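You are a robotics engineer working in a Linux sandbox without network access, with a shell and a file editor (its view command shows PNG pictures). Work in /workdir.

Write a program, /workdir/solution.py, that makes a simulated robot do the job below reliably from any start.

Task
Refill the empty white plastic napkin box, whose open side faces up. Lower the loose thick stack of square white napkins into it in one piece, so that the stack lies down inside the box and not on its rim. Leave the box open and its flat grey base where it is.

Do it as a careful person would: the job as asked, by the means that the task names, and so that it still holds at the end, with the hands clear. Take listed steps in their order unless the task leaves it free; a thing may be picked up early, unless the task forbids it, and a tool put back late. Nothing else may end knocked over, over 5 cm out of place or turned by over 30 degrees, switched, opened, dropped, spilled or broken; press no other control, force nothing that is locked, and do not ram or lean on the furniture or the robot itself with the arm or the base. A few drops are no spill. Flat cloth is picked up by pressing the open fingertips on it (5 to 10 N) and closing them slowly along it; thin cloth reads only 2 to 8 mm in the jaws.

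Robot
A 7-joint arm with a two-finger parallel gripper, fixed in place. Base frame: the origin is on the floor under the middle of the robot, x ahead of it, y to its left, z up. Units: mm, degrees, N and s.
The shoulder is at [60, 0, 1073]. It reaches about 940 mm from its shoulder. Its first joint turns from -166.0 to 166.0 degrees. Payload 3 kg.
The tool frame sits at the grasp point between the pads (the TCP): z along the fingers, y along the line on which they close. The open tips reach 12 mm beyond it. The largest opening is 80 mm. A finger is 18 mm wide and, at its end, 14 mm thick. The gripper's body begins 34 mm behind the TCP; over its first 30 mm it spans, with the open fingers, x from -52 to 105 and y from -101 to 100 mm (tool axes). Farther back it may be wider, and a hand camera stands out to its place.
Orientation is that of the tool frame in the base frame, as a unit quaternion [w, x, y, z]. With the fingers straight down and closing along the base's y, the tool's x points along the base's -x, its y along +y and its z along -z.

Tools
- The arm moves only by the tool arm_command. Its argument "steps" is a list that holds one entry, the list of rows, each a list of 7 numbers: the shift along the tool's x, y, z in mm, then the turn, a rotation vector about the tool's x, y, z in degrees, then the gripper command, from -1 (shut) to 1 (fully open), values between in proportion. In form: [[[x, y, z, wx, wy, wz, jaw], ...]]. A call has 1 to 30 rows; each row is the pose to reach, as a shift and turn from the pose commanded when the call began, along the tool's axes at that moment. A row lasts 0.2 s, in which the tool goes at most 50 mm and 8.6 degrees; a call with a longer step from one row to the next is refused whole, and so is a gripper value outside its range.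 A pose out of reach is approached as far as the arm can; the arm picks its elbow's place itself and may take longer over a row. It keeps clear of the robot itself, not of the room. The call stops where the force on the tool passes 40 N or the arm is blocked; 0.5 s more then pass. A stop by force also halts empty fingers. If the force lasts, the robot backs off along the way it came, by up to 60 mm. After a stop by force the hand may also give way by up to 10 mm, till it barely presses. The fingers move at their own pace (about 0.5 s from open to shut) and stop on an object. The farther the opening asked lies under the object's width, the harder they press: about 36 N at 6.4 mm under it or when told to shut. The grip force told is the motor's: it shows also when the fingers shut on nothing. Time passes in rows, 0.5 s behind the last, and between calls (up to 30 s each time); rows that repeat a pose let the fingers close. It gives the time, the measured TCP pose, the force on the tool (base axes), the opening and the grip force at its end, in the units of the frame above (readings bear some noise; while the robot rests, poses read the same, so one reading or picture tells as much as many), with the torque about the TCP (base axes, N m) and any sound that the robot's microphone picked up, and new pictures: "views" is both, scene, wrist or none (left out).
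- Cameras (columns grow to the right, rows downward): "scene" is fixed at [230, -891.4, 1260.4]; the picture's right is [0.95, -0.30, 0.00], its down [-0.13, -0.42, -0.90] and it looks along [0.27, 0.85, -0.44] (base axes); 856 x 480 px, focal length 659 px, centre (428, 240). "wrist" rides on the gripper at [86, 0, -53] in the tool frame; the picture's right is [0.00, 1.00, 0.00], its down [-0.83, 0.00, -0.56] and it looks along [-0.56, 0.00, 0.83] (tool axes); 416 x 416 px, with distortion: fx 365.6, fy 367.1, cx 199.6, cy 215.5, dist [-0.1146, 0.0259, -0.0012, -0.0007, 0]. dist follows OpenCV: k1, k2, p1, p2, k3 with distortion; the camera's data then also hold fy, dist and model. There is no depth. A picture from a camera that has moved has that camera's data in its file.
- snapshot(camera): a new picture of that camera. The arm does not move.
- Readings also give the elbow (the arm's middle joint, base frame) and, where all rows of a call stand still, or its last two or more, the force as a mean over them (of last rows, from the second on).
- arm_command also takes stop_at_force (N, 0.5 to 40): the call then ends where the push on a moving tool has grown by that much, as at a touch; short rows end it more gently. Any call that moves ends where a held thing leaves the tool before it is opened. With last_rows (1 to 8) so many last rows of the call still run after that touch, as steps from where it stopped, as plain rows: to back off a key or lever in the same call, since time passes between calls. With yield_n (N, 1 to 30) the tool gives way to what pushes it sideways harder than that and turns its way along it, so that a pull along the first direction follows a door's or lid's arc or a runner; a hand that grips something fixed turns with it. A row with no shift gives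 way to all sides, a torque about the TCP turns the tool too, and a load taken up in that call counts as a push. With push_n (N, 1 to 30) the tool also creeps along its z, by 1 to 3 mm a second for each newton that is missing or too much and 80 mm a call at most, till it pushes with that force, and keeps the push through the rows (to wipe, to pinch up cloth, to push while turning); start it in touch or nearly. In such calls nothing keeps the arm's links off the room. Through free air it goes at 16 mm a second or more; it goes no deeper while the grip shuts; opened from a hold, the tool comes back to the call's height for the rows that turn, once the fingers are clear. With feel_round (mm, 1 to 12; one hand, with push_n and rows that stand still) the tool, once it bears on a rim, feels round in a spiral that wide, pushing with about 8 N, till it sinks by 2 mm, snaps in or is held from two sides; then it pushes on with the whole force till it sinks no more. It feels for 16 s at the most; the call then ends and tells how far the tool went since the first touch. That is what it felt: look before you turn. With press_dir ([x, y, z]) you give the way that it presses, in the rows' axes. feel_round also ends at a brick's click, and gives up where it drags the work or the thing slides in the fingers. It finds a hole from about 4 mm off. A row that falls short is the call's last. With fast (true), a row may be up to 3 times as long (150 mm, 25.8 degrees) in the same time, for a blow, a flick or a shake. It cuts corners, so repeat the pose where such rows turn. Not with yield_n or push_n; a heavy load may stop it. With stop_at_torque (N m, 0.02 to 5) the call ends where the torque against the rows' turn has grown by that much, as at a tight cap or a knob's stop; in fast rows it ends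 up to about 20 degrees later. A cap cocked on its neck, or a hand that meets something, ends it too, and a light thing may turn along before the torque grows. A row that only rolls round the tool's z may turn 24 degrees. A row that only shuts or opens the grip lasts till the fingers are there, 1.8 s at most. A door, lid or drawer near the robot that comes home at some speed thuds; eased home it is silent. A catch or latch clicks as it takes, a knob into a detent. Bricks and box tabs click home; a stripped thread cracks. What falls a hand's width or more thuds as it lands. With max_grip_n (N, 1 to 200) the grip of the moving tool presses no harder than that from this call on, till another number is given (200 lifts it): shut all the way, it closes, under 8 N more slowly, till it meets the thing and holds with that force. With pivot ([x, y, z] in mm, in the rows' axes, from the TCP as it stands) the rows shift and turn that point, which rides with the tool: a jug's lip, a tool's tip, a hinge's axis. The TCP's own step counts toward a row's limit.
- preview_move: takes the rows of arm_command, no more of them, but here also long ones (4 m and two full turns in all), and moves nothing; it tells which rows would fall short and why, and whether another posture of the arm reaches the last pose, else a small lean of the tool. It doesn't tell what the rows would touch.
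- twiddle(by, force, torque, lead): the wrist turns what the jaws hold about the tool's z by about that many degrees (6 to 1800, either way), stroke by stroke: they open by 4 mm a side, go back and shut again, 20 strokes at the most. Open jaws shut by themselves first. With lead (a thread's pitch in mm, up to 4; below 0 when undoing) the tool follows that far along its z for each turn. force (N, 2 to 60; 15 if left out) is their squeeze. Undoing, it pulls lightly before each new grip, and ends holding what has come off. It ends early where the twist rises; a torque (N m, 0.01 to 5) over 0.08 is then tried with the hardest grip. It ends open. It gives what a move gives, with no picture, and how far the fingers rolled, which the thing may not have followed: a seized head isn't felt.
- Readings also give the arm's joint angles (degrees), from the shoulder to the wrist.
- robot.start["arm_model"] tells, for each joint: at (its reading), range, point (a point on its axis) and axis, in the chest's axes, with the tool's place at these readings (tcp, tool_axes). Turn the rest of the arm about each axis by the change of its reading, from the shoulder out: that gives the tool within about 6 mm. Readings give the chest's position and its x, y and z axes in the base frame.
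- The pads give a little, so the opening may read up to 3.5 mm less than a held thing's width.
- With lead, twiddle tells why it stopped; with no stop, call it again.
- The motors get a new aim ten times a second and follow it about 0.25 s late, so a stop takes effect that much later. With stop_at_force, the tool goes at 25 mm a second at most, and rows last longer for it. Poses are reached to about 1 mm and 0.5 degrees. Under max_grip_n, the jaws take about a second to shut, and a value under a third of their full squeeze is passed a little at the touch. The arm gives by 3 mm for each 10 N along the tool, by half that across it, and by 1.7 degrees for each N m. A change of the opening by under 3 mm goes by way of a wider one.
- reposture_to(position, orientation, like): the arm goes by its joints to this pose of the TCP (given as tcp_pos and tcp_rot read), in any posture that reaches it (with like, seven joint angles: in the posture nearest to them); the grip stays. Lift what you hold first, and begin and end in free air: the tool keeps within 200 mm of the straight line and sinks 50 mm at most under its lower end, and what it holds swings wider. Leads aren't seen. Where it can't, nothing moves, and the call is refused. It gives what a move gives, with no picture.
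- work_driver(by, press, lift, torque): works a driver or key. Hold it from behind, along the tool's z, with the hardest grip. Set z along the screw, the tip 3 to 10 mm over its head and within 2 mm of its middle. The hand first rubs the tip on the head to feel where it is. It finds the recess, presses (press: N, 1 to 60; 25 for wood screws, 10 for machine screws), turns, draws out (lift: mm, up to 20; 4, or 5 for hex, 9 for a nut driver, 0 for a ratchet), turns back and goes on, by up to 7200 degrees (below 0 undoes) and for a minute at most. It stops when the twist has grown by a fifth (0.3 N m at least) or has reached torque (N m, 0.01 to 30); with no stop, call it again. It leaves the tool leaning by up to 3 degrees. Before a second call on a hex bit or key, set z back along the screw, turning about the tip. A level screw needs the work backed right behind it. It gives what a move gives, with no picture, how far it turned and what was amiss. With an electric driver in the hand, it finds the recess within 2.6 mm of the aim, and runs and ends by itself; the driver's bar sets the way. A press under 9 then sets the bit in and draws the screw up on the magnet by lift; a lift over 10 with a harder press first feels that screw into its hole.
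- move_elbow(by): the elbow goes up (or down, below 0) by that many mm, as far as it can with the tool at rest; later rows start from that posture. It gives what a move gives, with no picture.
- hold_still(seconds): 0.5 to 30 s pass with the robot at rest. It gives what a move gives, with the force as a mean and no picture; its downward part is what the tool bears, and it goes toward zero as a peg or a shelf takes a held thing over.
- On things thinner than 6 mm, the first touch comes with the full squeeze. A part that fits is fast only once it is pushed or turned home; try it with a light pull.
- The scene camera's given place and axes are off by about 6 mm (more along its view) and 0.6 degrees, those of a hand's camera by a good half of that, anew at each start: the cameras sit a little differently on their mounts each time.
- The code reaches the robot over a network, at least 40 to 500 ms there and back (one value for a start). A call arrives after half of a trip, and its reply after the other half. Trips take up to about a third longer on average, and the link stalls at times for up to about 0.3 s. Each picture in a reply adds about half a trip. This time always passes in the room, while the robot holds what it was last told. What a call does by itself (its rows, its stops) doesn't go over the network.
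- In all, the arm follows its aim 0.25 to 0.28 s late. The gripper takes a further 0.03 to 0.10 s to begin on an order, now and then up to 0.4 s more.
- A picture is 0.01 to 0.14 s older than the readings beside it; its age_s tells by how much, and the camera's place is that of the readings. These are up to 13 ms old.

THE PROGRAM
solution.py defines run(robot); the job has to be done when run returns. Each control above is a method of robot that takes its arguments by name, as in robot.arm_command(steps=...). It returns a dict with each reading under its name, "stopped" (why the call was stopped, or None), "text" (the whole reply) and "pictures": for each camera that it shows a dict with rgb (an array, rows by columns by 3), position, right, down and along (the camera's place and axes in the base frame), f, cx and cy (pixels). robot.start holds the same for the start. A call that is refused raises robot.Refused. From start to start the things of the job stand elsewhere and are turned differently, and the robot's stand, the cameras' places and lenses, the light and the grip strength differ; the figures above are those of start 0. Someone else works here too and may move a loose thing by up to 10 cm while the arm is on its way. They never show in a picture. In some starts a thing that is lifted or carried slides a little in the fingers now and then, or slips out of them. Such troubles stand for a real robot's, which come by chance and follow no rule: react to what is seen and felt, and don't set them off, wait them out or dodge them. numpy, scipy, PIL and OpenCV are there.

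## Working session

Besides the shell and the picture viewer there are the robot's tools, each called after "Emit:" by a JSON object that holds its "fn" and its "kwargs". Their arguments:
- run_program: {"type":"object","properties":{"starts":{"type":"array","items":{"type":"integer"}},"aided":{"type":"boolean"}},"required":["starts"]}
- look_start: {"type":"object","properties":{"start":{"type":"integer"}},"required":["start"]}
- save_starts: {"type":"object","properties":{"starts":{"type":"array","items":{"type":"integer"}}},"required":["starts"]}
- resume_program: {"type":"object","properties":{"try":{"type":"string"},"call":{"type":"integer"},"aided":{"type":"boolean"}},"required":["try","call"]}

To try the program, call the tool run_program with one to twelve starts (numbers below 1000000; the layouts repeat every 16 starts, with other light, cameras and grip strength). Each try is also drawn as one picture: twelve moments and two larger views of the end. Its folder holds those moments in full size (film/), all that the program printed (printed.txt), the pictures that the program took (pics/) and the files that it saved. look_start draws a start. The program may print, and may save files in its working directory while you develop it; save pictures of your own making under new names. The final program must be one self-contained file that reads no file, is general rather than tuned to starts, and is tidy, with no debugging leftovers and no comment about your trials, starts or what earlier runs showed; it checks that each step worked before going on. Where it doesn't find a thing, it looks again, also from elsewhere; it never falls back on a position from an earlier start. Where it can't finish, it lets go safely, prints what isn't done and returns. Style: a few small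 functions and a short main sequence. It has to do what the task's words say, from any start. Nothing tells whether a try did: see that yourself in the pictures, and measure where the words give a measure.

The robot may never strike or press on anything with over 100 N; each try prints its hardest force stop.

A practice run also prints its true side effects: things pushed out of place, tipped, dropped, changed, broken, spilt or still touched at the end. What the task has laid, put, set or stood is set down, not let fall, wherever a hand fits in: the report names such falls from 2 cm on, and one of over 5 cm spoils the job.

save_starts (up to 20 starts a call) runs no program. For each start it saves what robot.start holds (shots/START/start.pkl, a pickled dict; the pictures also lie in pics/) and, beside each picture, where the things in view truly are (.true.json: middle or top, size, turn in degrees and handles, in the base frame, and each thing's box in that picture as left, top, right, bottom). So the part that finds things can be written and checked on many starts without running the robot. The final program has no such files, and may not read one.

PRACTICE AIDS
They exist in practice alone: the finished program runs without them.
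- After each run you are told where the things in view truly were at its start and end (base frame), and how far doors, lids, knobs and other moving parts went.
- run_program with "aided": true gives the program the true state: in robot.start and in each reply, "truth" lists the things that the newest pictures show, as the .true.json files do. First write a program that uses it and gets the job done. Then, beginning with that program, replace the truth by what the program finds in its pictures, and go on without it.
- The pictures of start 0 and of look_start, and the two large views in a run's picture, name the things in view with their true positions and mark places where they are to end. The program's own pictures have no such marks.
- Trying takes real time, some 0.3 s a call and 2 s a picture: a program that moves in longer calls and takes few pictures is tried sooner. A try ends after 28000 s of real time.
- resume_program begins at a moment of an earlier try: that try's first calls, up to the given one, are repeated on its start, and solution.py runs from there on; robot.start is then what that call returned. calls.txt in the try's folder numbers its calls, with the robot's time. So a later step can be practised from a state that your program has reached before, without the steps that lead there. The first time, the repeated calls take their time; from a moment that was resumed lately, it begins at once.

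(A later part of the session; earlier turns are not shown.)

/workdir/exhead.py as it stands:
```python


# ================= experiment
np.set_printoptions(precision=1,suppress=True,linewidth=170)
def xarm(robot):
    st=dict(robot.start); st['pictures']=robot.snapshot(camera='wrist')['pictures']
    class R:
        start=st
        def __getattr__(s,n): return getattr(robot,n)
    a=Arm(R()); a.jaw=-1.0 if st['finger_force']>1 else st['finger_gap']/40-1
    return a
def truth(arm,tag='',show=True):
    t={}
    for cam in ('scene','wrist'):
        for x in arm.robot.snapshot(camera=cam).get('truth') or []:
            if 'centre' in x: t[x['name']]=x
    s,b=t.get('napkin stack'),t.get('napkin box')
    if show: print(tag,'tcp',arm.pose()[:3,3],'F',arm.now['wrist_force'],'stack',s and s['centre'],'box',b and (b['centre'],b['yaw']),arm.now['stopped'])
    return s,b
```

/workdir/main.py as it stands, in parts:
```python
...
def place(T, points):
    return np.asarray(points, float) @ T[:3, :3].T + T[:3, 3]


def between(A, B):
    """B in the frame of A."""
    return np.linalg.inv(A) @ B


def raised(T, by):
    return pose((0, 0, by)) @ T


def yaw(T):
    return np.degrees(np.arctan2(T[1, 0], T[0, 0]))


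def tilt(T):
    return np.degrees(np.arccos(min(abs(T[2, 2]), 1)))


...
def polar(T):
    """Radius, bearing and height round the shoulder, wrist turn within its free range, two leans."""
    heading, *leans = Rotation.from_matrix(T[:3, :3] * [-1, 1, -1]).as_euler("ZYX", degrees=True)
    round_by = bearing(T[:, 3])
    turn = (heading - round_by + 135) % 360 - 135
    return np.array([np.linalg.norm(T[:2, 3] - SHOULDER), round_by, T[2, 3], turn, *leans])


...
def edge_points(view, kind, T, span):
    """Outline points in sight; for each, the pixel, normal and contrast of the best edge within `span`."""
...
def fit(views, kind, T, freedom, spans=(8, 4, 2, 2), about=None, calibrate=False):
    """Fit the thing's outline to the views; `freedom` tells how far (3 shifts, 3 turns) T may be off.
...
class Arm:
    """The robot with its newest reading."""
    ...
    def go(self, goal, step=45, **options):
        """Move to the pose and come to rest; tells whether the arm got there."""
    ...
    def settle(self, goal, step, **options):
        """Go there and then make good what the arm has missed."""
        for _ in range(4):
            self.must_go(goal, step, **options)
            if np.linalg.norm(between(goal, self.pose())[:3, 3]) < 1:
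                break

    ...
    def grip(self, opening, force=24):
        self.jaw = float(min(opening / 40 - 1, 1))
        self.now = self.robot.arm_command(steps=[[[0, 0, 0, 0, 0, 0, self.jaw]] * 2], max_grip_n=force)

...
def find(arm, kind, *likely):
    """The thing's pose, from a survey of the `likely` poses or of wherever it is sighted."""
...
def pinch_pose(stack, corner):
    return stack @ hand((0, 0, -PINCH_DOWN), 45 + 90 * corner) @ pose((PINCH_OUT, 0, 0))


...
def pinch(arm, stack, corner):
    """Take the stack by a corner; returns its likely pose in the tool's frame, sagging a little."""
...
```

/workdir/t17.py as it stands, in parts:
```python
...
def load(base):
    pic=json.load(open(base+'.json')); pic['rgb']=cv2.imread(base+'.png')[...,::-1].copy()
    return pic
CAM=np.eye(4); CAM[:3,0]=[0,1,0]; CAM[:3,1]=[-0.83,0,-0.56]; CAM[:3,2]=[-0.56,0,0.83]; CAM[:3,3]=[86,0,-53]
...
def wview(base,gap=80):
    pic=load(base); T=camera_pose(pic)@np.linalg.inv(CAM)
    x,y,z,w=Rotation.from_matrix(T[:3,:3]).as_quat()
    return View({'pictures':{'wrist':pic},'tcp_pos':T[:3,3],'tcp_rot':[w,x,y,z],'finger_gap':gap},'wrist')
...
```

```bash
cd /workdir && cp main.py solution.py; python3 show.py 028 m; cat > t22.py <<'E'
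from t17 import *
import sys,os
np.set_printoptions(precision=1,suppress=True,linewidth=170)
d=sys.argv[1]; names=sys.argv[2:]
class A:
    def __init__(s,base): s.v=wview(base,26); s.T=s.v.given@np.linalg.inv(CAM)
    def look(s): return s.v
    def pose(s): return s.T
    def gap(s): return 26
stack=pose((0,0,0)); pinched=pose((-1,0,0),(0,4,0))@between(pinch_pose(stack,0),stack)
for n in names:
    a=A(f'{d}/pics/{n}_wrist')
    view,tool=a.look(),a.pose()
    def contrast(T):
        seen = edge_points(view, "stack", T, 1.5)[3]
        return np.minimum(seen, 0.3).sum() / max(len(seen), 12)
    lk=max((tool @ pose(turn=(0, sag, 0)) @ pinched for sag in range(-3, 60, 3)), key=contrast)
    st,sh=fit([view], "stack", lk, (1.5, 0.7, 1, 1, 4, 4), spans=(6, 3, 2, 2), about=tool)
    h=between(tool,st); print(n,tool[:3,3],place(h,(0,0,-17)),round(tilt(h),1),round(sh,2))
E
python3 t22.py runs/026_start566014 046 051 054 055 058 171 175 260 264 266 267 271
```

```text
== runs/028_start566014
  0                                          p=[ 371.   168.9 1105.8] gap 80.2 F=[-0.6, 1.0, 0.2] None
  1 go<travel<sightings<find<run             p=[ 371.   168.9 1105.9] gap 80.2 F=[0.0, 0.1, -0.3] None
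  3 go<travel<survey<g<find                  p=[ 374.2  331.9 1027.4] gap 80.2 F=[0.0, -1.0, 1.2] None
  4 go<travel<survey<g<find                  p=[ 368.7  358.  1014.1] gap 80.2 F=[-0.7, -0.9, -0.8] None
  7 go<travel<survey<g<find                  p=[342.6 370.8 915.1] gap 80.2 F=[0.5, -0.8, -0.1] None
  10 go<travel<survey<g<find                  p=[343.3 306.1 913.4] gap 80.2 F=[0.3, 0.2, 0.0] None
  13 go<travel<survey<g<find                  p=[378.7 370.9 955.8] gap 80.2 F=[-0.5, -0.4, 0.2] None
  14 fit stack [367.9 367.4 785. ] share 1.00 err [-0.1 -0.7  1. ] dyaw -0.1 tilt 0.3 mount [ 4.6 -4.8 10.8] [ 0.7 -2.4  1.6]
  14 survey stack share 1.0
  15 go<travel<sightings<find<run             p=[ 369.2  170.2 1106.3] gap 80.2 F=[0.5, 0.3, -1.0] None
  17 go<travel<survey<g<find                  p=[ 513.8  111.3 1040.9] gap 80.2 F=[0.6, -0.5, -0.8] None
  20 go<travel<survey<g<find                  p=[492.1 125.3 942.4] gap 80.2 F=[0.0, 0.4, 0.8] None
  23 go<travel<survey<g<find                  p=[456.1  74.6 936.5] gap 80.2 F=[0.3, -0.5, -1.2] None
  26 go<travel<survey<g<find                  p=[521.6 103.  981.2] gap 80.2 F=[-0.2, 0.5, -0.4] None
  27 fit box [511.2 113.9 809.2] share 0.94 err [ 0.2 -0.1 -0.8] dyaw -0.4 tilt 0.0 mount [ 4.6 -6.1 11.5] [-1.4 -2.4 -0.1]
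  27 survey box share 0.9444444444444444
  28 grip<pinch<g<transfer<run                p=[521.6 103.  981.2] gap 53.7 F=[0.4, -0.3, 0.7] None
  29 go<must_go<pinch<g<transfer              p=[375.4 307.8 889. ] gap 53.7 F=[0.4, 0.2, 0.8] None
  30 fit stack [367.5 367.8 783.8] share 1.00 err [-0.5 -0.3 -0.2] dyaw 0.0 tilt 0.4 mount [ 4.6 -6.1 11.5] [-1.4 -2.4 -0.1]
  31 go<must_go<pinch<g<transfer              p=[371.4 307.9 810.8] gap 53.7 F=[-0.1, -0.2, 0.3] None
  32 fit stack [367.3 368.  783.8] share 1.00 err [-0.7 -0.1 -0.2] dyaw 0.0 tilt 0.3 mount [ 4.6 -6.1 11.5] [-1.4 -2.4 -0.1]
  33 go<must_go<settle<pinch<g                p=[375.8 305.8 777. ] gap 53.7 F=[0.9, -0.9, -0.3] None
  34 go<must_go<settle<pinch<g                p=[374.6 306.5 778.5] gap 53.7 F=[-0.2, 0.5, 0.3] None
  35 grip<pinch<g<transfer<run                p=[374.6 306.5 778.6] gap 32.5 F=[0.3, 0.1, 0.1] None
  36 grip<pinch<g<transfer<run                p=[374.5 306.5 778.9] gap 27.9 F=[0.6, 0.7, 0.6] None
  36 pinch gap 27.9 est [-61.   -0.   15.9] true [-63.    0.4  11.4] dyaw -1.0
  37 go<must_go<lift<transfer<run             p=[374.9 306.8 809.2] gap 27.3 F=[-0.6, 0.2, -0.5] None
  38 fit stack [366.6 369.5 811.8] share 0.95 err [-0.2  0.7 -0.2] dyaw 0.4 tilt 3.1 mount [ 4.6 -6.1 11.5] [-1.4 -2.4 -0.1]
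  38 check_hold gap 27.3 est [-62.5   1.1  13.8] true [-61.8   1.   13.7] dyaw 0.4
  39 go<must_go<lift<transfer<run             p=[374.5 308.1 868.2] gap 27.3 F=[-0.8, -0.2, -0.2] None
  41 go<must_go<carry<g<transfer              p=[419.5 228.3 867.7] gap 26.5 F=[-0.3, -0.1, -0.3] None
  42 fit stack [453.9 282.7 867. ] share 0.76 err [-0.1  1.  -0.9] dyaw 1.3 tilt 6.6 mount [ 4.6 -6.1 11.5] [-1.4 -2.4 -0.1]
  42 check_hold gap 26.5 est [-62.4   0.3  17.6] true [-61.6  -0.3  16.7] dyaw 1.3
  43 go<must_go<carry<g<transfer              p=[448.1 110.5 872.2] gap 26.1 F=[0.2, 0.9, -1.6] None
  44 fit stack [512.6 112.4 870. ] share 0.77 err [ 0.2  1.1 -0.8] dyaw 1.8 tilt 8.2 mount [ 4.6 -6.1 11.5] [-1.4 -2.4 -0.1]
  44 check_hold gap 26.1 est [-62.1   0.   18.9] true [-61.9  -1.1  18.1] dyaw 1.8
  45 fit box [510.8 113.8 809.3] share 0.90 err [-0.2 -0.2 -0.7] dyaw -0.4 tilt 0.0 mount [ 4.6 -6.1 11.5] [-1.4 -2.4 -0.1]
  47 go<must_go<carry<g<transfer              p=[448.1 112.3 869. ] gap 26.1 F=[0.5, -0.7, -0.6] None
  48 fit stack [511.6 116.  868. ] share 0.56 err [-0.3  2.9  0.1] dyaw 2.1 tilt 6.5 mount [ 4.6 -6.1 11.5] [-1.4 -2.4 -0.1]
  48 check_hold gap 26.1 est [-61.6   1.7  18. ] true [-61.9  -1.2  18.1] dyaw 2.1
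  50 go<must_go<settle<lower<transfer         p=[449.1 109.8 852.4] gap 26.1 F=[-0.2, -0.7, -0.2] None
  51 go<must_go<settle<lower<transfer         p=[449.3 110.8 853.3] gap 26.1 F=[-0.7, 0.9, -0.6] None
  52 go<lower<transfer<run<run                p=[449.7 110.  831.3] gap 26.1 F=[0.0, 1.0, -0.7] None
  53 go<lower<transfer<run<run                p=[454.  109.7 825. ] gap 26.1 F=[-0.2, -1.0, -0.5] None
  54 grip<lower<transfer<run<run              p=[453.9 109.8 824.9] gap 15.0 F=[-0.5, -0.5, -0.7] stopped in row 2: the held thing left the tool; the commanded pose is now the measured one
  55 grip<lower<transfer<run<run              p=[453.9 109.8 824.9] gap 0.2 F=[-0.2, 0.5, 0.8] None
  56 grip<transfer<run<run<<module>           p=[453.9 109.8 825. ] gap 14.1 F=[1.3, 0.3, -0.2] None
  57 go<transfer<run<run<<module>             p=[455.5 109.9 934.5] gap 14.1 F=[-0.2, -0.7, 0.3] None
  58 go<travel<survey<g<inspect               p=[ 505.1  117.1 1041.6] gap 14.1 F=[-0.2, 0.6, 0.4] None
  61 go<travel<survey<g<inspect               p=[498.5 120.5 940.6] gap 14.1 F=[0.0, -0.1, 0.7] None
  64 go<travel<survey<g<inspect               p=[459.8  74.4 938.9] gap 14.1 F=[-0.5, 0.3, -0.7] None
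  67 go<travel<survey<g<inspect               p=[526.7 102.2 981. ] gap 14.1 F=[0.5, 0.4, -0.4] None
  68 fit box [515.1 112.9 809.4] share 1.00 err [ 0.1 -0.1 -0.6] dyaw 0.1 tilt 0.0 mount [ 4.6 -6.1 11.5] [-1.4 -2.4 -0.1]
  68 fit box [515.1 112.9 809.4] share 1.00 err [ 0.1 -0.1 -0.6] dyaw 0.1 tilt 0.0 mount [ 4.6 -6.1 11.5] [-1.4 -2.4 -0.1]
  68 survey box share 1.0
  68 fit stack [514.9 112.2 785.8] share 0.75 err [-1.1  0.2 -0.2] dyaw 0.1 tilt 0.0 mount [ 4.6 -6.1 11.5] [-1.4 -2.4 -0.1]
046 [375.7 307.5 809.9] [-65.   -1.1   4.9] 5.3 0.33
051 [419.7 227.4 868.5] [-65.1  -0.7  10.8] 1.0 0.71
054 [448.2 111.3 872.5] [-65.    0.2  13.5] 3.0 0.61
055 [448.2 111.3 872.5] [-65.   -0.3  13.4] 3.0 0.61
058 [448.3 111.9 869. ] [-46.5   1.7  42.2] 30.5 0.34
171 [304.2 379.4 860. ] [-62.9  -1.8  12.4] 1.1 0.53
175 [314.2 385.  870.9] [-58.1  -4.5  25. ] 15.1 0.38
260 [394.8 352.4 809.8] [-64.5  -0.6  11.4] 1.1 0.6
264 [389.6 401.4 871. ] [-61.7  -1.3  10.4] 1.4 0.33
266 [375.  472.8 871.1] [-46.1   0.3  41.8] 30.5 0.33
267 [375.  472.8 871.1] [-46.6   1.2  42. ] 30.6 0.29
271 [375.6 474.1 869.6] [-48.6  -0.1  39.5] 27.6 0.36
```

```bash
cd /workdir && sed -i 's/def __init__(s,base): s.v=wview(base,26); s.T=s.v.given@np.linalg.inv(CAM)/def __init__(s,base): s.v=wview(base,26); s.T=s.v.given@np.linalg.inv(CAM); s.v.mount=pose((4.6,-6.1,11.5),(-.14,-.24,0))/' t22.py && python3 t22.py runs/026_start566014 046 051 054 055 058 171 175 260 264 266 267 271
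cat > t23.py <<'E'
from show import *
for d in sorted(glob.glob('runs/01[5-8]_start*')+glob.glob('runs/02[0-8]_start*')):
    try: L=pickle.load(open(d+'/log.pkl','rb'))
    except Exception: continue
    o=[];g0=None
    for e in L:
        if e[0]=='call':
            if e[1] in('arm_command','start'): now=e[3]
        elif e[1]=='pinch':
            if g0: break
            g0=(now['finger_gap'],now['finger_force'])
        elif e[1]=='check_hold': o.append(f"{tilt(e[3]):4.1f}/{now['finger_gap']:.1f}")
    print(d[5:].ljust(16),g0,' '.join(o))
E
python3 t23.py
```

```text
046 [375.7 307.5 809.9] [-61.8   0.4  12. ] 0.3 0.5
051 [419.7 227.4 868.5] [-61.9  -1.1  16.1] 4.8 0.92
054 [448.2 111.3 872.5] [-62.1  -2.   14.3] 2.9 0.75
055 [448.2 111.3 872.5] [-62.2  -1.4  16.1] 5.0 0.83
058 [448.3 111.9 869. ] [-52.3   2.9  35.8] 24.5 0.5
171 [304.2 379.4 860. ] [-60.5  -0.1  18.5] 6.5 0.86
175 [314.2 385.  870.9] [-52.6  -0.5  36.9] 24.6 0.42
260 [394.8 352.4 809.8] [-61.3   0.2  17.2] 5.4 1.0
264 [389.6 401.4 871. ] [-61.3  -0.2  18.6] 7.1 0.69
266 [375.  472.8 871.1] [-62.1   0.6  15.7] 4.5 0.75
267 [375.  472.8 871.1] [-62.    0.3  15. ] 3.8 0.83
271 [375.6 474.1 869.6] [-61.9   0.2  14.9] 3.7 0.83
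015_start100     (25.8, 21.5)  6.0/25.7  4.2/25.7  4.3/25.7  5.1/25.5
015_start101     (26.9, 21.5)  2.9/26.9  7.1/26.9  8.3/26.8  8.7/26.1
015_start102     (26.0, 20.5)  5.5/26.0  3.4/26.0  5.7/26.0
015_start103     (25.0, 23.8)  6.3/24.9  7.3/24.9  7.7/24.9
015_start104     (26.5, 20.8)  4.0/26.4  4.4/26.4  4.5/26.4
015_start105     (28.2, 20.1)  3.4/28.1  3.3/28.0  2.8/27.4
015_start106     (25.4, 25.3)  3.8/25.4  3.8/25.4  5.7/25.2  4.3/25.2
015_start107     (27.6, 19.7)  3.2/27.6  4.8/27.5  7.2/27.0
015_start108     (24.7, 23.6)  5.9/24.6  3.8/24.6  3.2/24.4
015_start109     (26.8, 20.0)  3.0/26.8  6.7/26.7  8.2/26.3
015_start110     (27.2, 21.6)  3.1/27.2  7.6/26.5  6.8/26.3
015_start111     (26.3, 20.1)  5.6/26.3  6.4/26.0  6.3/26.0
016_start1000    (25.9, 21.2)  6.2/25.8  4.5/25.8  6.0/25.8
016_start123459  (26.0, 19.8)  6.0/26.0  6.4/25.9  6.4/25.9
016_start2001    (26.0, 20.9)  5.3/26.0  3.2/26.0  3.3/25.9  6.5/25.1
016_start3002    (26.2, 19.2)  6.2/26.3  3.8/26.3  6.1/25.9  5.8/25.9
016_start4003    (25.9, 20.7)  5.9/25.8  3.6/25.8  6.2/25.8
016_start5004    (26.4, 20.4)  6.5/25.8  4.9/25.8  5.1/25.3
016_start6005    (27.5, 19.9)  3.6/27.5  4.0/27.3  8.5/27.3  8.0/27.2  7.9/27.2
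016_start654330  (25.3, 23.5)  5.8/25.3  3.6/25.5  3.9/25.5  6.8/25.5
016_start70006   (26.0, 20.4)  6.1/25.9  3.9/25.9  6.9/25.9
016_start80007   (25.9, 19.9)  6.4/25.9  4.2/25.9  6.4/26.0
016_start90008   (25.9, 20.5)  5.7/25.6  3.6/25.6  3.7/25.6
016_start999995  (27.5, 19.0)  2.6/27.5  4.6/27.1  7.5/27.0
017_start32      (26.2, 20.2)  6.1/25.9  4.1/25.8  7.2/25.8
017_start33      (26.8, 20.0)  6.3/26.7  4.7/26.7  6.2/26.7  7.2/26.1
017_start35      (25.9, 21.5)  6.5/25.5  4.3/25.5  6.3/25.5
017_start38      (26.5, 19.9)  5.9/26.5  6.0/26.5  5.9/26.4
017_start39      (26.1, 20.2)  6.1/26.1  4.0/26.1  7.0/26.1
017_start40      (26.4, 19.2)  6.1/25.9  3.8/25.9  3.2/25.4
017_start41      (25.7, 25.4)  4.9/25.3  4.0/25.3  3.6/25.1  1.9/25.0  2.0/25.0  3.7/25.0
017_start43      (28.1, 18.3)  3.6/28.1  6.2/27.9  6.4/27.8
017_start44      (26.1, 20.7)  6.4/25.9  4.1/25.9  4.2/25.9
017_start45      (27.7, 18.7)  2.8/27.1  5.5/26.9  7.1/26.4
017_start46      (26.8, 21.7)  2.8/26.8  7.7/26.8  7.3/26.5
017_start47      (26.1, 20.7)  6.3/26.3  6.1/26.3  6.9/26.3
018_start0       (26.4, 19.1)  5.9/26.4  3.8/26.4  6.2/25.9
018_start1       (25.9, 20.9)  6.4/25.9  4.5/25.9  6.3/26.2  7.8/26.1
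018_start10      (25.5, 23.4)  5.7/25.4  4.1/25.4  5.8/25.4  6.6/25.4
018_start11      (27.3, 20.9)  2.8/27.0  4.1/27.0  6.9/27.0
018_start12      (27.9, 18.0)  2.7/26.9  7.0/26.4  5.0/26.6
018_start14      (27.7, 20.0)  2.9/27.7  7.0/27.1  6.5/27.1
018_start2       (27.0, 21.2)  2.5/26.9  7.3/26.8  2.8/26.2
018_start3       (26.0, 21.9)  6.1/26.0  4.4/26.0  6.0/26.0
018_start5       (27.5, 19.2)  2.7/27.2  3.4/27.1  8.2/26.7  7.8/26.7  7.6/26.3
018_start6       (26.7, 18.6)  5.7/25.7  5.9/25.7  4.6/25.7
018_start7       (26.5, 19.7)  5.7/25.9  4.0/25.9  6.9/25.8
018_start8       (26.1, 20.8)  6.1/26.1  4.1/26.1  3.9/26.0
020_start0       (26.6, 18.1)  6.7/26.5  4.4/26.5  6.8/26.5
020_start1       (26.3, 20.8)  6.3/26.4  4.2/26.4  6.2/26.4
020_start10      (25.5, 23.4)  5.9/25.5
020_start13      (27.3, 20.8)  3.3/27.3  8.3/26.9  8.5/26.3  9.3/26.6
020_start15      (26.2, 19.9)  5.8/26.1  4.6/26.0  6.8/26.0  6.8/26.2
020_start2       (27.2, 21.8)  2.8/27.0
020_start3       (26.1, 22.1)  6.1/25.7  4.0/25.7  6.0/25.7  5.9/25.7
020_start4       (26.3, 18.2)  5.4/25.9
020_start5       (27.4, 18.9)  2.9/26.9
020_start6       (26.5, 18.0)  6.0/25.5  6.9/25.2  9.3/25.2  9.3/25.2
020_start7       (26.1, 22.4)  6.2/26.0  6.1/26.0
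020_start9       (27.6, 18.9)  2.9/27.6  4.4/27.4
021_start0       (26.2, 19.3)  6.1/26.2 10.3/24.6  1.1/21.7  1.8/21.7
021_start1       (26.3, 20.4) 
021_start10      (25.5, 23.2)  5.8/25.4
021_start14      (27.0, 19.0)  2.4/27.0  6.5/27.2
021_start15      (26.2, 21.0)  5.8/26.4
021_start2       (27.0, 21.5)  2.7/27.0
021_start3       (25.9, 21.8)  6.0/25.8  4.1/25.8
021_start4       (26.4, 19.2) 
021_start5       (27.7, 19.2)  2.4/27.0  7.0/27.0  7.6/26.9
021_start6       (26.7, 18.0)  3.6/25.9
021_start8       (25.8, 20.4)  5.9/25.8  3.8/25.8
021_start9       (27.2, 19.5)  2.4/27.2  6.7/27.1
022_start0       (26.0, 19.2)  6.5/25.9  4.9/25.9  7.4/26.2  7.3/26.2
022_start13      (27.1, 20.7)  2.8/27.0  7.9/26.6  5.1/26.5  4.0/26.5
022_start15      (26.4, 20.0)  6.0/26.4  4.2/26.4  6.4/26.4  6.1/26.4
022_start18      (26.9, 21.3)  2.8/27.6  6.6/27.2  5.1/27.1  6.3/27.1
022_start2       (27.8, 19.7)  2.8/27.2  7.9/27.0  7.6/26.4  3.6/26.4
022_start20      (26.0, 21.4)  6.1/25.7  4.0/25.7  4.3/25.7  3.7/25.7  3.5/25.7
022_start21      (27.4, 19.0)  2.5/27.5  6.3/27.5  6.2/27.5  6.9/27.5  7.1/27.5
022_start25      (26.2, 25.4)  4.6/25.9  3.7/25.9  1.7/26.0  2.2/26.0
022_start3       (26.1, 21.5)  4.5/26.1  4.2/26.0  5.9/26.0  6.2/26.0
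022_start4       (26.1, 20.7)  6.1/25.7  4.5/25.7  4.1/25.7  6.1/25.6  6.2/25.6
022_start5       (27.3, 18.7)  2.2/27.0  7.3/26.9  7.7/26.9  8.1/26.5  7.3/26.5
022_start9       (27.3, 19.3)  2.6/27.3  3.7/27.3  5.1/27.4  5.3/27.4
028_start566014  (27.9, 17.5)  2.6/27.3  6.6/26.5  8.1/26.1  6.6/26.1
```

```bash
cd /workdir && cat > ex_force.py <<'E'
def syaw(t):
    k=np.array(t['corners'])[:,:2]; e=k-np.roll(k,1,0)
    return np.degrees(np.angle(np.exp(4j*np.arctan2(e[:,1],e[:,0])).sum())/4)
def tstack(arm):
    for cam in ('wrist','scene'):
        for x in arm.robot.snapshot(camera=cam).get('truth') or []:
            if x['name']=='napkin stack' and 'centre' in x: return x
def run(robot):
    arm=Arm(robot)
    stack=find(arm,'stack'); home=stack
    corner=min(range(4),key=lambda c:abs(polar(pinch_pose(stack,c))[3]-10))
    ratio=None
    for want in WANTS:
        arm.grip(54)
        P=pinch_pose(stack,corner)
        arm.go(P@pose((0,0,-60))); arm.settle(P,5,stop_at_force=5)
        arm.grip(0,7); arm.grip(0,24 if ratio is None else min(24,want/ratio))
        if ratio is None: ratio=arm.now['finger_force']/24
        g0=arm.gap()
        arm.grip(0,want/ratio)
        o=f"want {want} F {arm.now['finger_force']} gap {g0}->{arm.gap()} |"
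        T=arm.pose(); up=raised(T,30); arm.go(up,10)
        def rec():
            s=tstack(arm); q=place(np.linalg.inv(arm.pose()),s['centre']) if s else np.zeros(3)
            return f" {arm.gap():.1f}/{q[2]-11.7:4.1f}", q[2]-11.7>11 or arm.gap()<15
        r,bad=rec(); o+=r
        for step in (15,15,22,22,30,45):
            if bad: break
            arm.go(raised(up,60),step); arm.go(up@pose((0,0,0),(0,0,20)),step); arm.go(up,step)
            r,bad=rec(); o+=r
        print(o+(' LOST' if bad else ''),flush=True)
        arm.go(raised(T,1),5,stop_at_force=8); arm.grip(50); arm.go(raised(T,130))
        s=tstack(arm)
        if not s or abs(s['centre'][2]-767)>3: print('stack gone',s and s['centre']); return
        y=yaw(home)+(syaw(s)-yaw(home)+45)%90-45
        stack=pose((s['centre'][0],s['centre'][1],784),(0,0,y))
WANTS=[17,21,25,29,33,38,45]
E
cat main.py exhead.py ex_force.py > solution.py && python3 -c "import solution"
```

```text
(no output)
```

Emit:
{"fn": "run_program", "kwargs": {"starts": [566014,41,12,0], "aided": true}}

```text
start 566014: the program ran to its end; ended at 354 s after 215 calls; force stops 0; side effects: none; picture: runs/029_start566014/film.png
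truly, at the start (base frame, mm): napkin stack middle [368.0, 368.0, 767.0]; napkin box top [511.0, 114.0, 753.0], turned 48.0 degrees; napkin box middle [511.0, 114.0, 780.0], turned 48.0 degrees
truly, at the end (base frame, mm): napkin stack middle [361.0, 394.0, 767.0]; napkin box middle [511.0, 114.0, 780.0], turned 48.0 degrees; napkin box base middle [596.0, 596.0, 757.0], turned -43.0 degrees; napkin wrapper middle [247.0, 655.0, 769.0]
want 17 F 21.0 gap 28.0->26.9 | 27.0/ 2.9 26.9/ 6.4 27.1/ 6.9 27.1/ 7.0 27.1/ 6.6 27.1/ 7.2 27.1/ 7.2
want 21 F 22.5 gap 27.6->26.0 | 25.6/ 3.6 25.6/ 3.8 25.6/ 4.0 25.6/ 3.6 25.0/ 4.4 0.3/30.4 LOST
want 25 F 29.9 gap 27.8->25.1 | 24.9/ 2.7 24.5/ 3.9 24.4/ 3.2 24.4/ 2.7 24.4/ 2.3 24.6/ 3.2 24.4/ 3.8
want 29 F 39.3 gap 27.0->22.1 | 22.3/ 1.8 21.5/ 2.1 21.5/ 2.4 21.7/ 2.9 21.5/ 2.6 21.6/ 2.4 21.6/ 2.8
want 33 F 41.2 gap 25.7->20.6 | 20.6/ 3.7 19.8/ 6.7 19.5/14.9 LOST
want 38 F 39.6 gap 24.9->20.2 | 19.6/ 7.0 18.5/14.2 LOST
want 45 F 39.2 gap 24.2->20.4 | 20.1/ 7.3 18.3/13.8 LOST

start 41: the program ran to its end; ended at 354 s after 218 calls; force stops 0; side effects: none; picture: runs/029_start41/film.png
truly, at the start (base frame, mm): napkin stack middle [438.0, 439.0, 767.0]; napkin wrapper middle [318.0, 726.0, 769.0]
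truly, at the end (base frame, mm): napkin stack middle [420.0, 521.0, 767.0]; napkin box middle [704.0, 498.0, 780.0], turned -142.0 degrees; napkin wrapper middle [318.0, 726.0, 769.0]; napkin box base middle [666.0, 667.0, 757.0], turned -43.0 degrees
want 17 F 17.2 gap 25.7->27.5 | 27.5/ 8.9 27.4/ 8.8 27.4/ 8.6 26.4/15.6 LOST
want 21 F 16.7 gap 28.1->28.1 | 28.0/ 3.4 28.1/ 4.4 27.8/ 5.3 27.8/ 4.7 27.7/ 4.9 15.2/15.8 LOST
want 25 F 25.5 gap 25.1->25.0 | 25.0/ 0.3 25.4/ 0.1 25.4/ 0.1 25.4/ 0.4 25.3/ 0.2 0.1/30.8 LOST
want 29 F 25.0 gap 26.1->26.1 | 26.0/ 0.7 26.0/ 0.7 25.6/ 0.7 25.6/ 1.0 25.6/ 0.3 25.6/ 0.4 25.6/ 0.5
want 33 F 25.3 gap 26.2->26.2 | 25.9/ 2.9 25.9/ 3.8 25.8/ 4.1 25.6/ 4.5 25.3/ 2.5 25.5/ 3.8 25.5/ 4.1
want 38 F 25.1 gap 25.3->25.3 | 25.2/ 1.2 24.8/ 2.4 25.1/ 2.4 13.1/15.6 LOST
want 45 F 24.8 gap 25.3->24.8 | 14.6/15.8 LOST

start 12: the program ran to its end; ended at 347 s after 223 calls; force stops 0; side effects: none; picture: runs/029_start12/film.png
truly, at the start (base frame, mm): napkin stack middle [403.0, 403.0, 767.0]; napkin box top [618.0, 335.0, 753.0], turned -147.0 degrees; napkin wrapper middle [282.0, 690.0, 769.0]
truly, at the end (base frame, mm): napkin stack middle [361.0, 417.0, 767.0]; napkin box middle [618.0, 335.0, 780.0], turned -147.0 degrees; napkin box base middle [631.0, 631.0, 757.0], turned -43.0 degrees; napkin wrapper middle [282.0, 690.0, 769.0]
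want 17 F 20.9 gap 27.4->26.8 | 26.8/ 3.3 26.9/ 6.1 26.9/ 7.1 26.9/ 7.0 26.9/ 7.2 26.6/ 7.2 0.1/31.1 LOST
want 21 F 23.6 gap 27.6->26.4 | 26.3/ 4.2 25.8/ 4.0 25.8/ 4.5 25.8/ 4.5 25.7/ 3.7 25.7/ 4.8 18.5/17.3 LOST
want 25 F 24.1 gap 27.4->25.0 | 24.9/-1.4 24.5/-0.2 24.5/-0.8 24.5/-1.1 24.5/-1.0 24.5/-1.1 24.4/-0.9
want 29 F 30.4 gap 27.1->23.2 | 23.2/-2.3 23.5/-2.4 23.4/-1.7 23.4/-1.6 23.4/-2.2 23.4/-2.4 23.4/-2.2
want 33 F 40.9 gap 26.2->20.0 | 20.0/-2.9 19.3/ 0.5 18.0/13.0 LOST
want 38 F 40.7 gap 25.4->18.8 | 18.8/-2.2 17.8/ 9.3 17.5/14.6 LOST
want 45 F 44.6 gap 25.4->18.9 | 18.8/-3.3 18.1/ 7.9 17.2/13.0 LOST

start 0: the program crashed; ended at 113 s after 86 calls; force stops 0; side effects: none; picture: runs/029_start0/film.png
truly, at the start (base frame, mm): napkin stack middle [520.0, -100.0, 767.0]; napkin box top [499.0, -327.0, 753.0], turned -65.0 degrees; napkin box middle [499.0, -327.0, 780.0], turned -65.0 degrees
truly, at the end (base frame, mm): napkin stack middle [529.0, -111.0, 767.0]; napkin box top [499.0, -327.0, 753.0], turned -65.0 degrees; napkin box middle [499.0, -327.0, 780.0], turned -65.0 degrees; napkin wrapper middle [638.0, 188.0, 769.0]; napkin box base middle [842.0, -100.0, 757.0], turned -88.0 degrees
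want 17 F 19.0 gap 26.5->26.3 | 26.2/ 6.5 25.6/ 8.9 25.6/ 8.9 25.6/ 8.2 25.3/ 9.1 24.3/15.0 LOST
want 21 F 27.0 gap 26.1->24.6 | 24.4/ 5.2 24.2/ 5.4 24.5/ 4.3 24.5/ 4.8 24.5/ 4.0 24.4/ 4.6 24.2/ 4.6
Traceback (most recent call last):
  File "solution.py", line 643, in run
    arm.go(P@pose((0,0,-60))); arm.settle(P,5,stop_at_force=5)
                               ~~~~~~~~~~^^^^^^^^^^^^^^^^^^^^^
  File "solution.py", line 331, in settle
    self.must_go(goal, step, **options)
    ~~~~~~~~~~~~^^^^^^^^^^^^^^^^^^^^^^^
  File "solution.py", line 326, in must_go
    raise Trouble(f"the arm did not get there: {self.now['stopped'] or 'out of reach'}")
<run_path>.Trouble: the arm did not get there: out of reach
```

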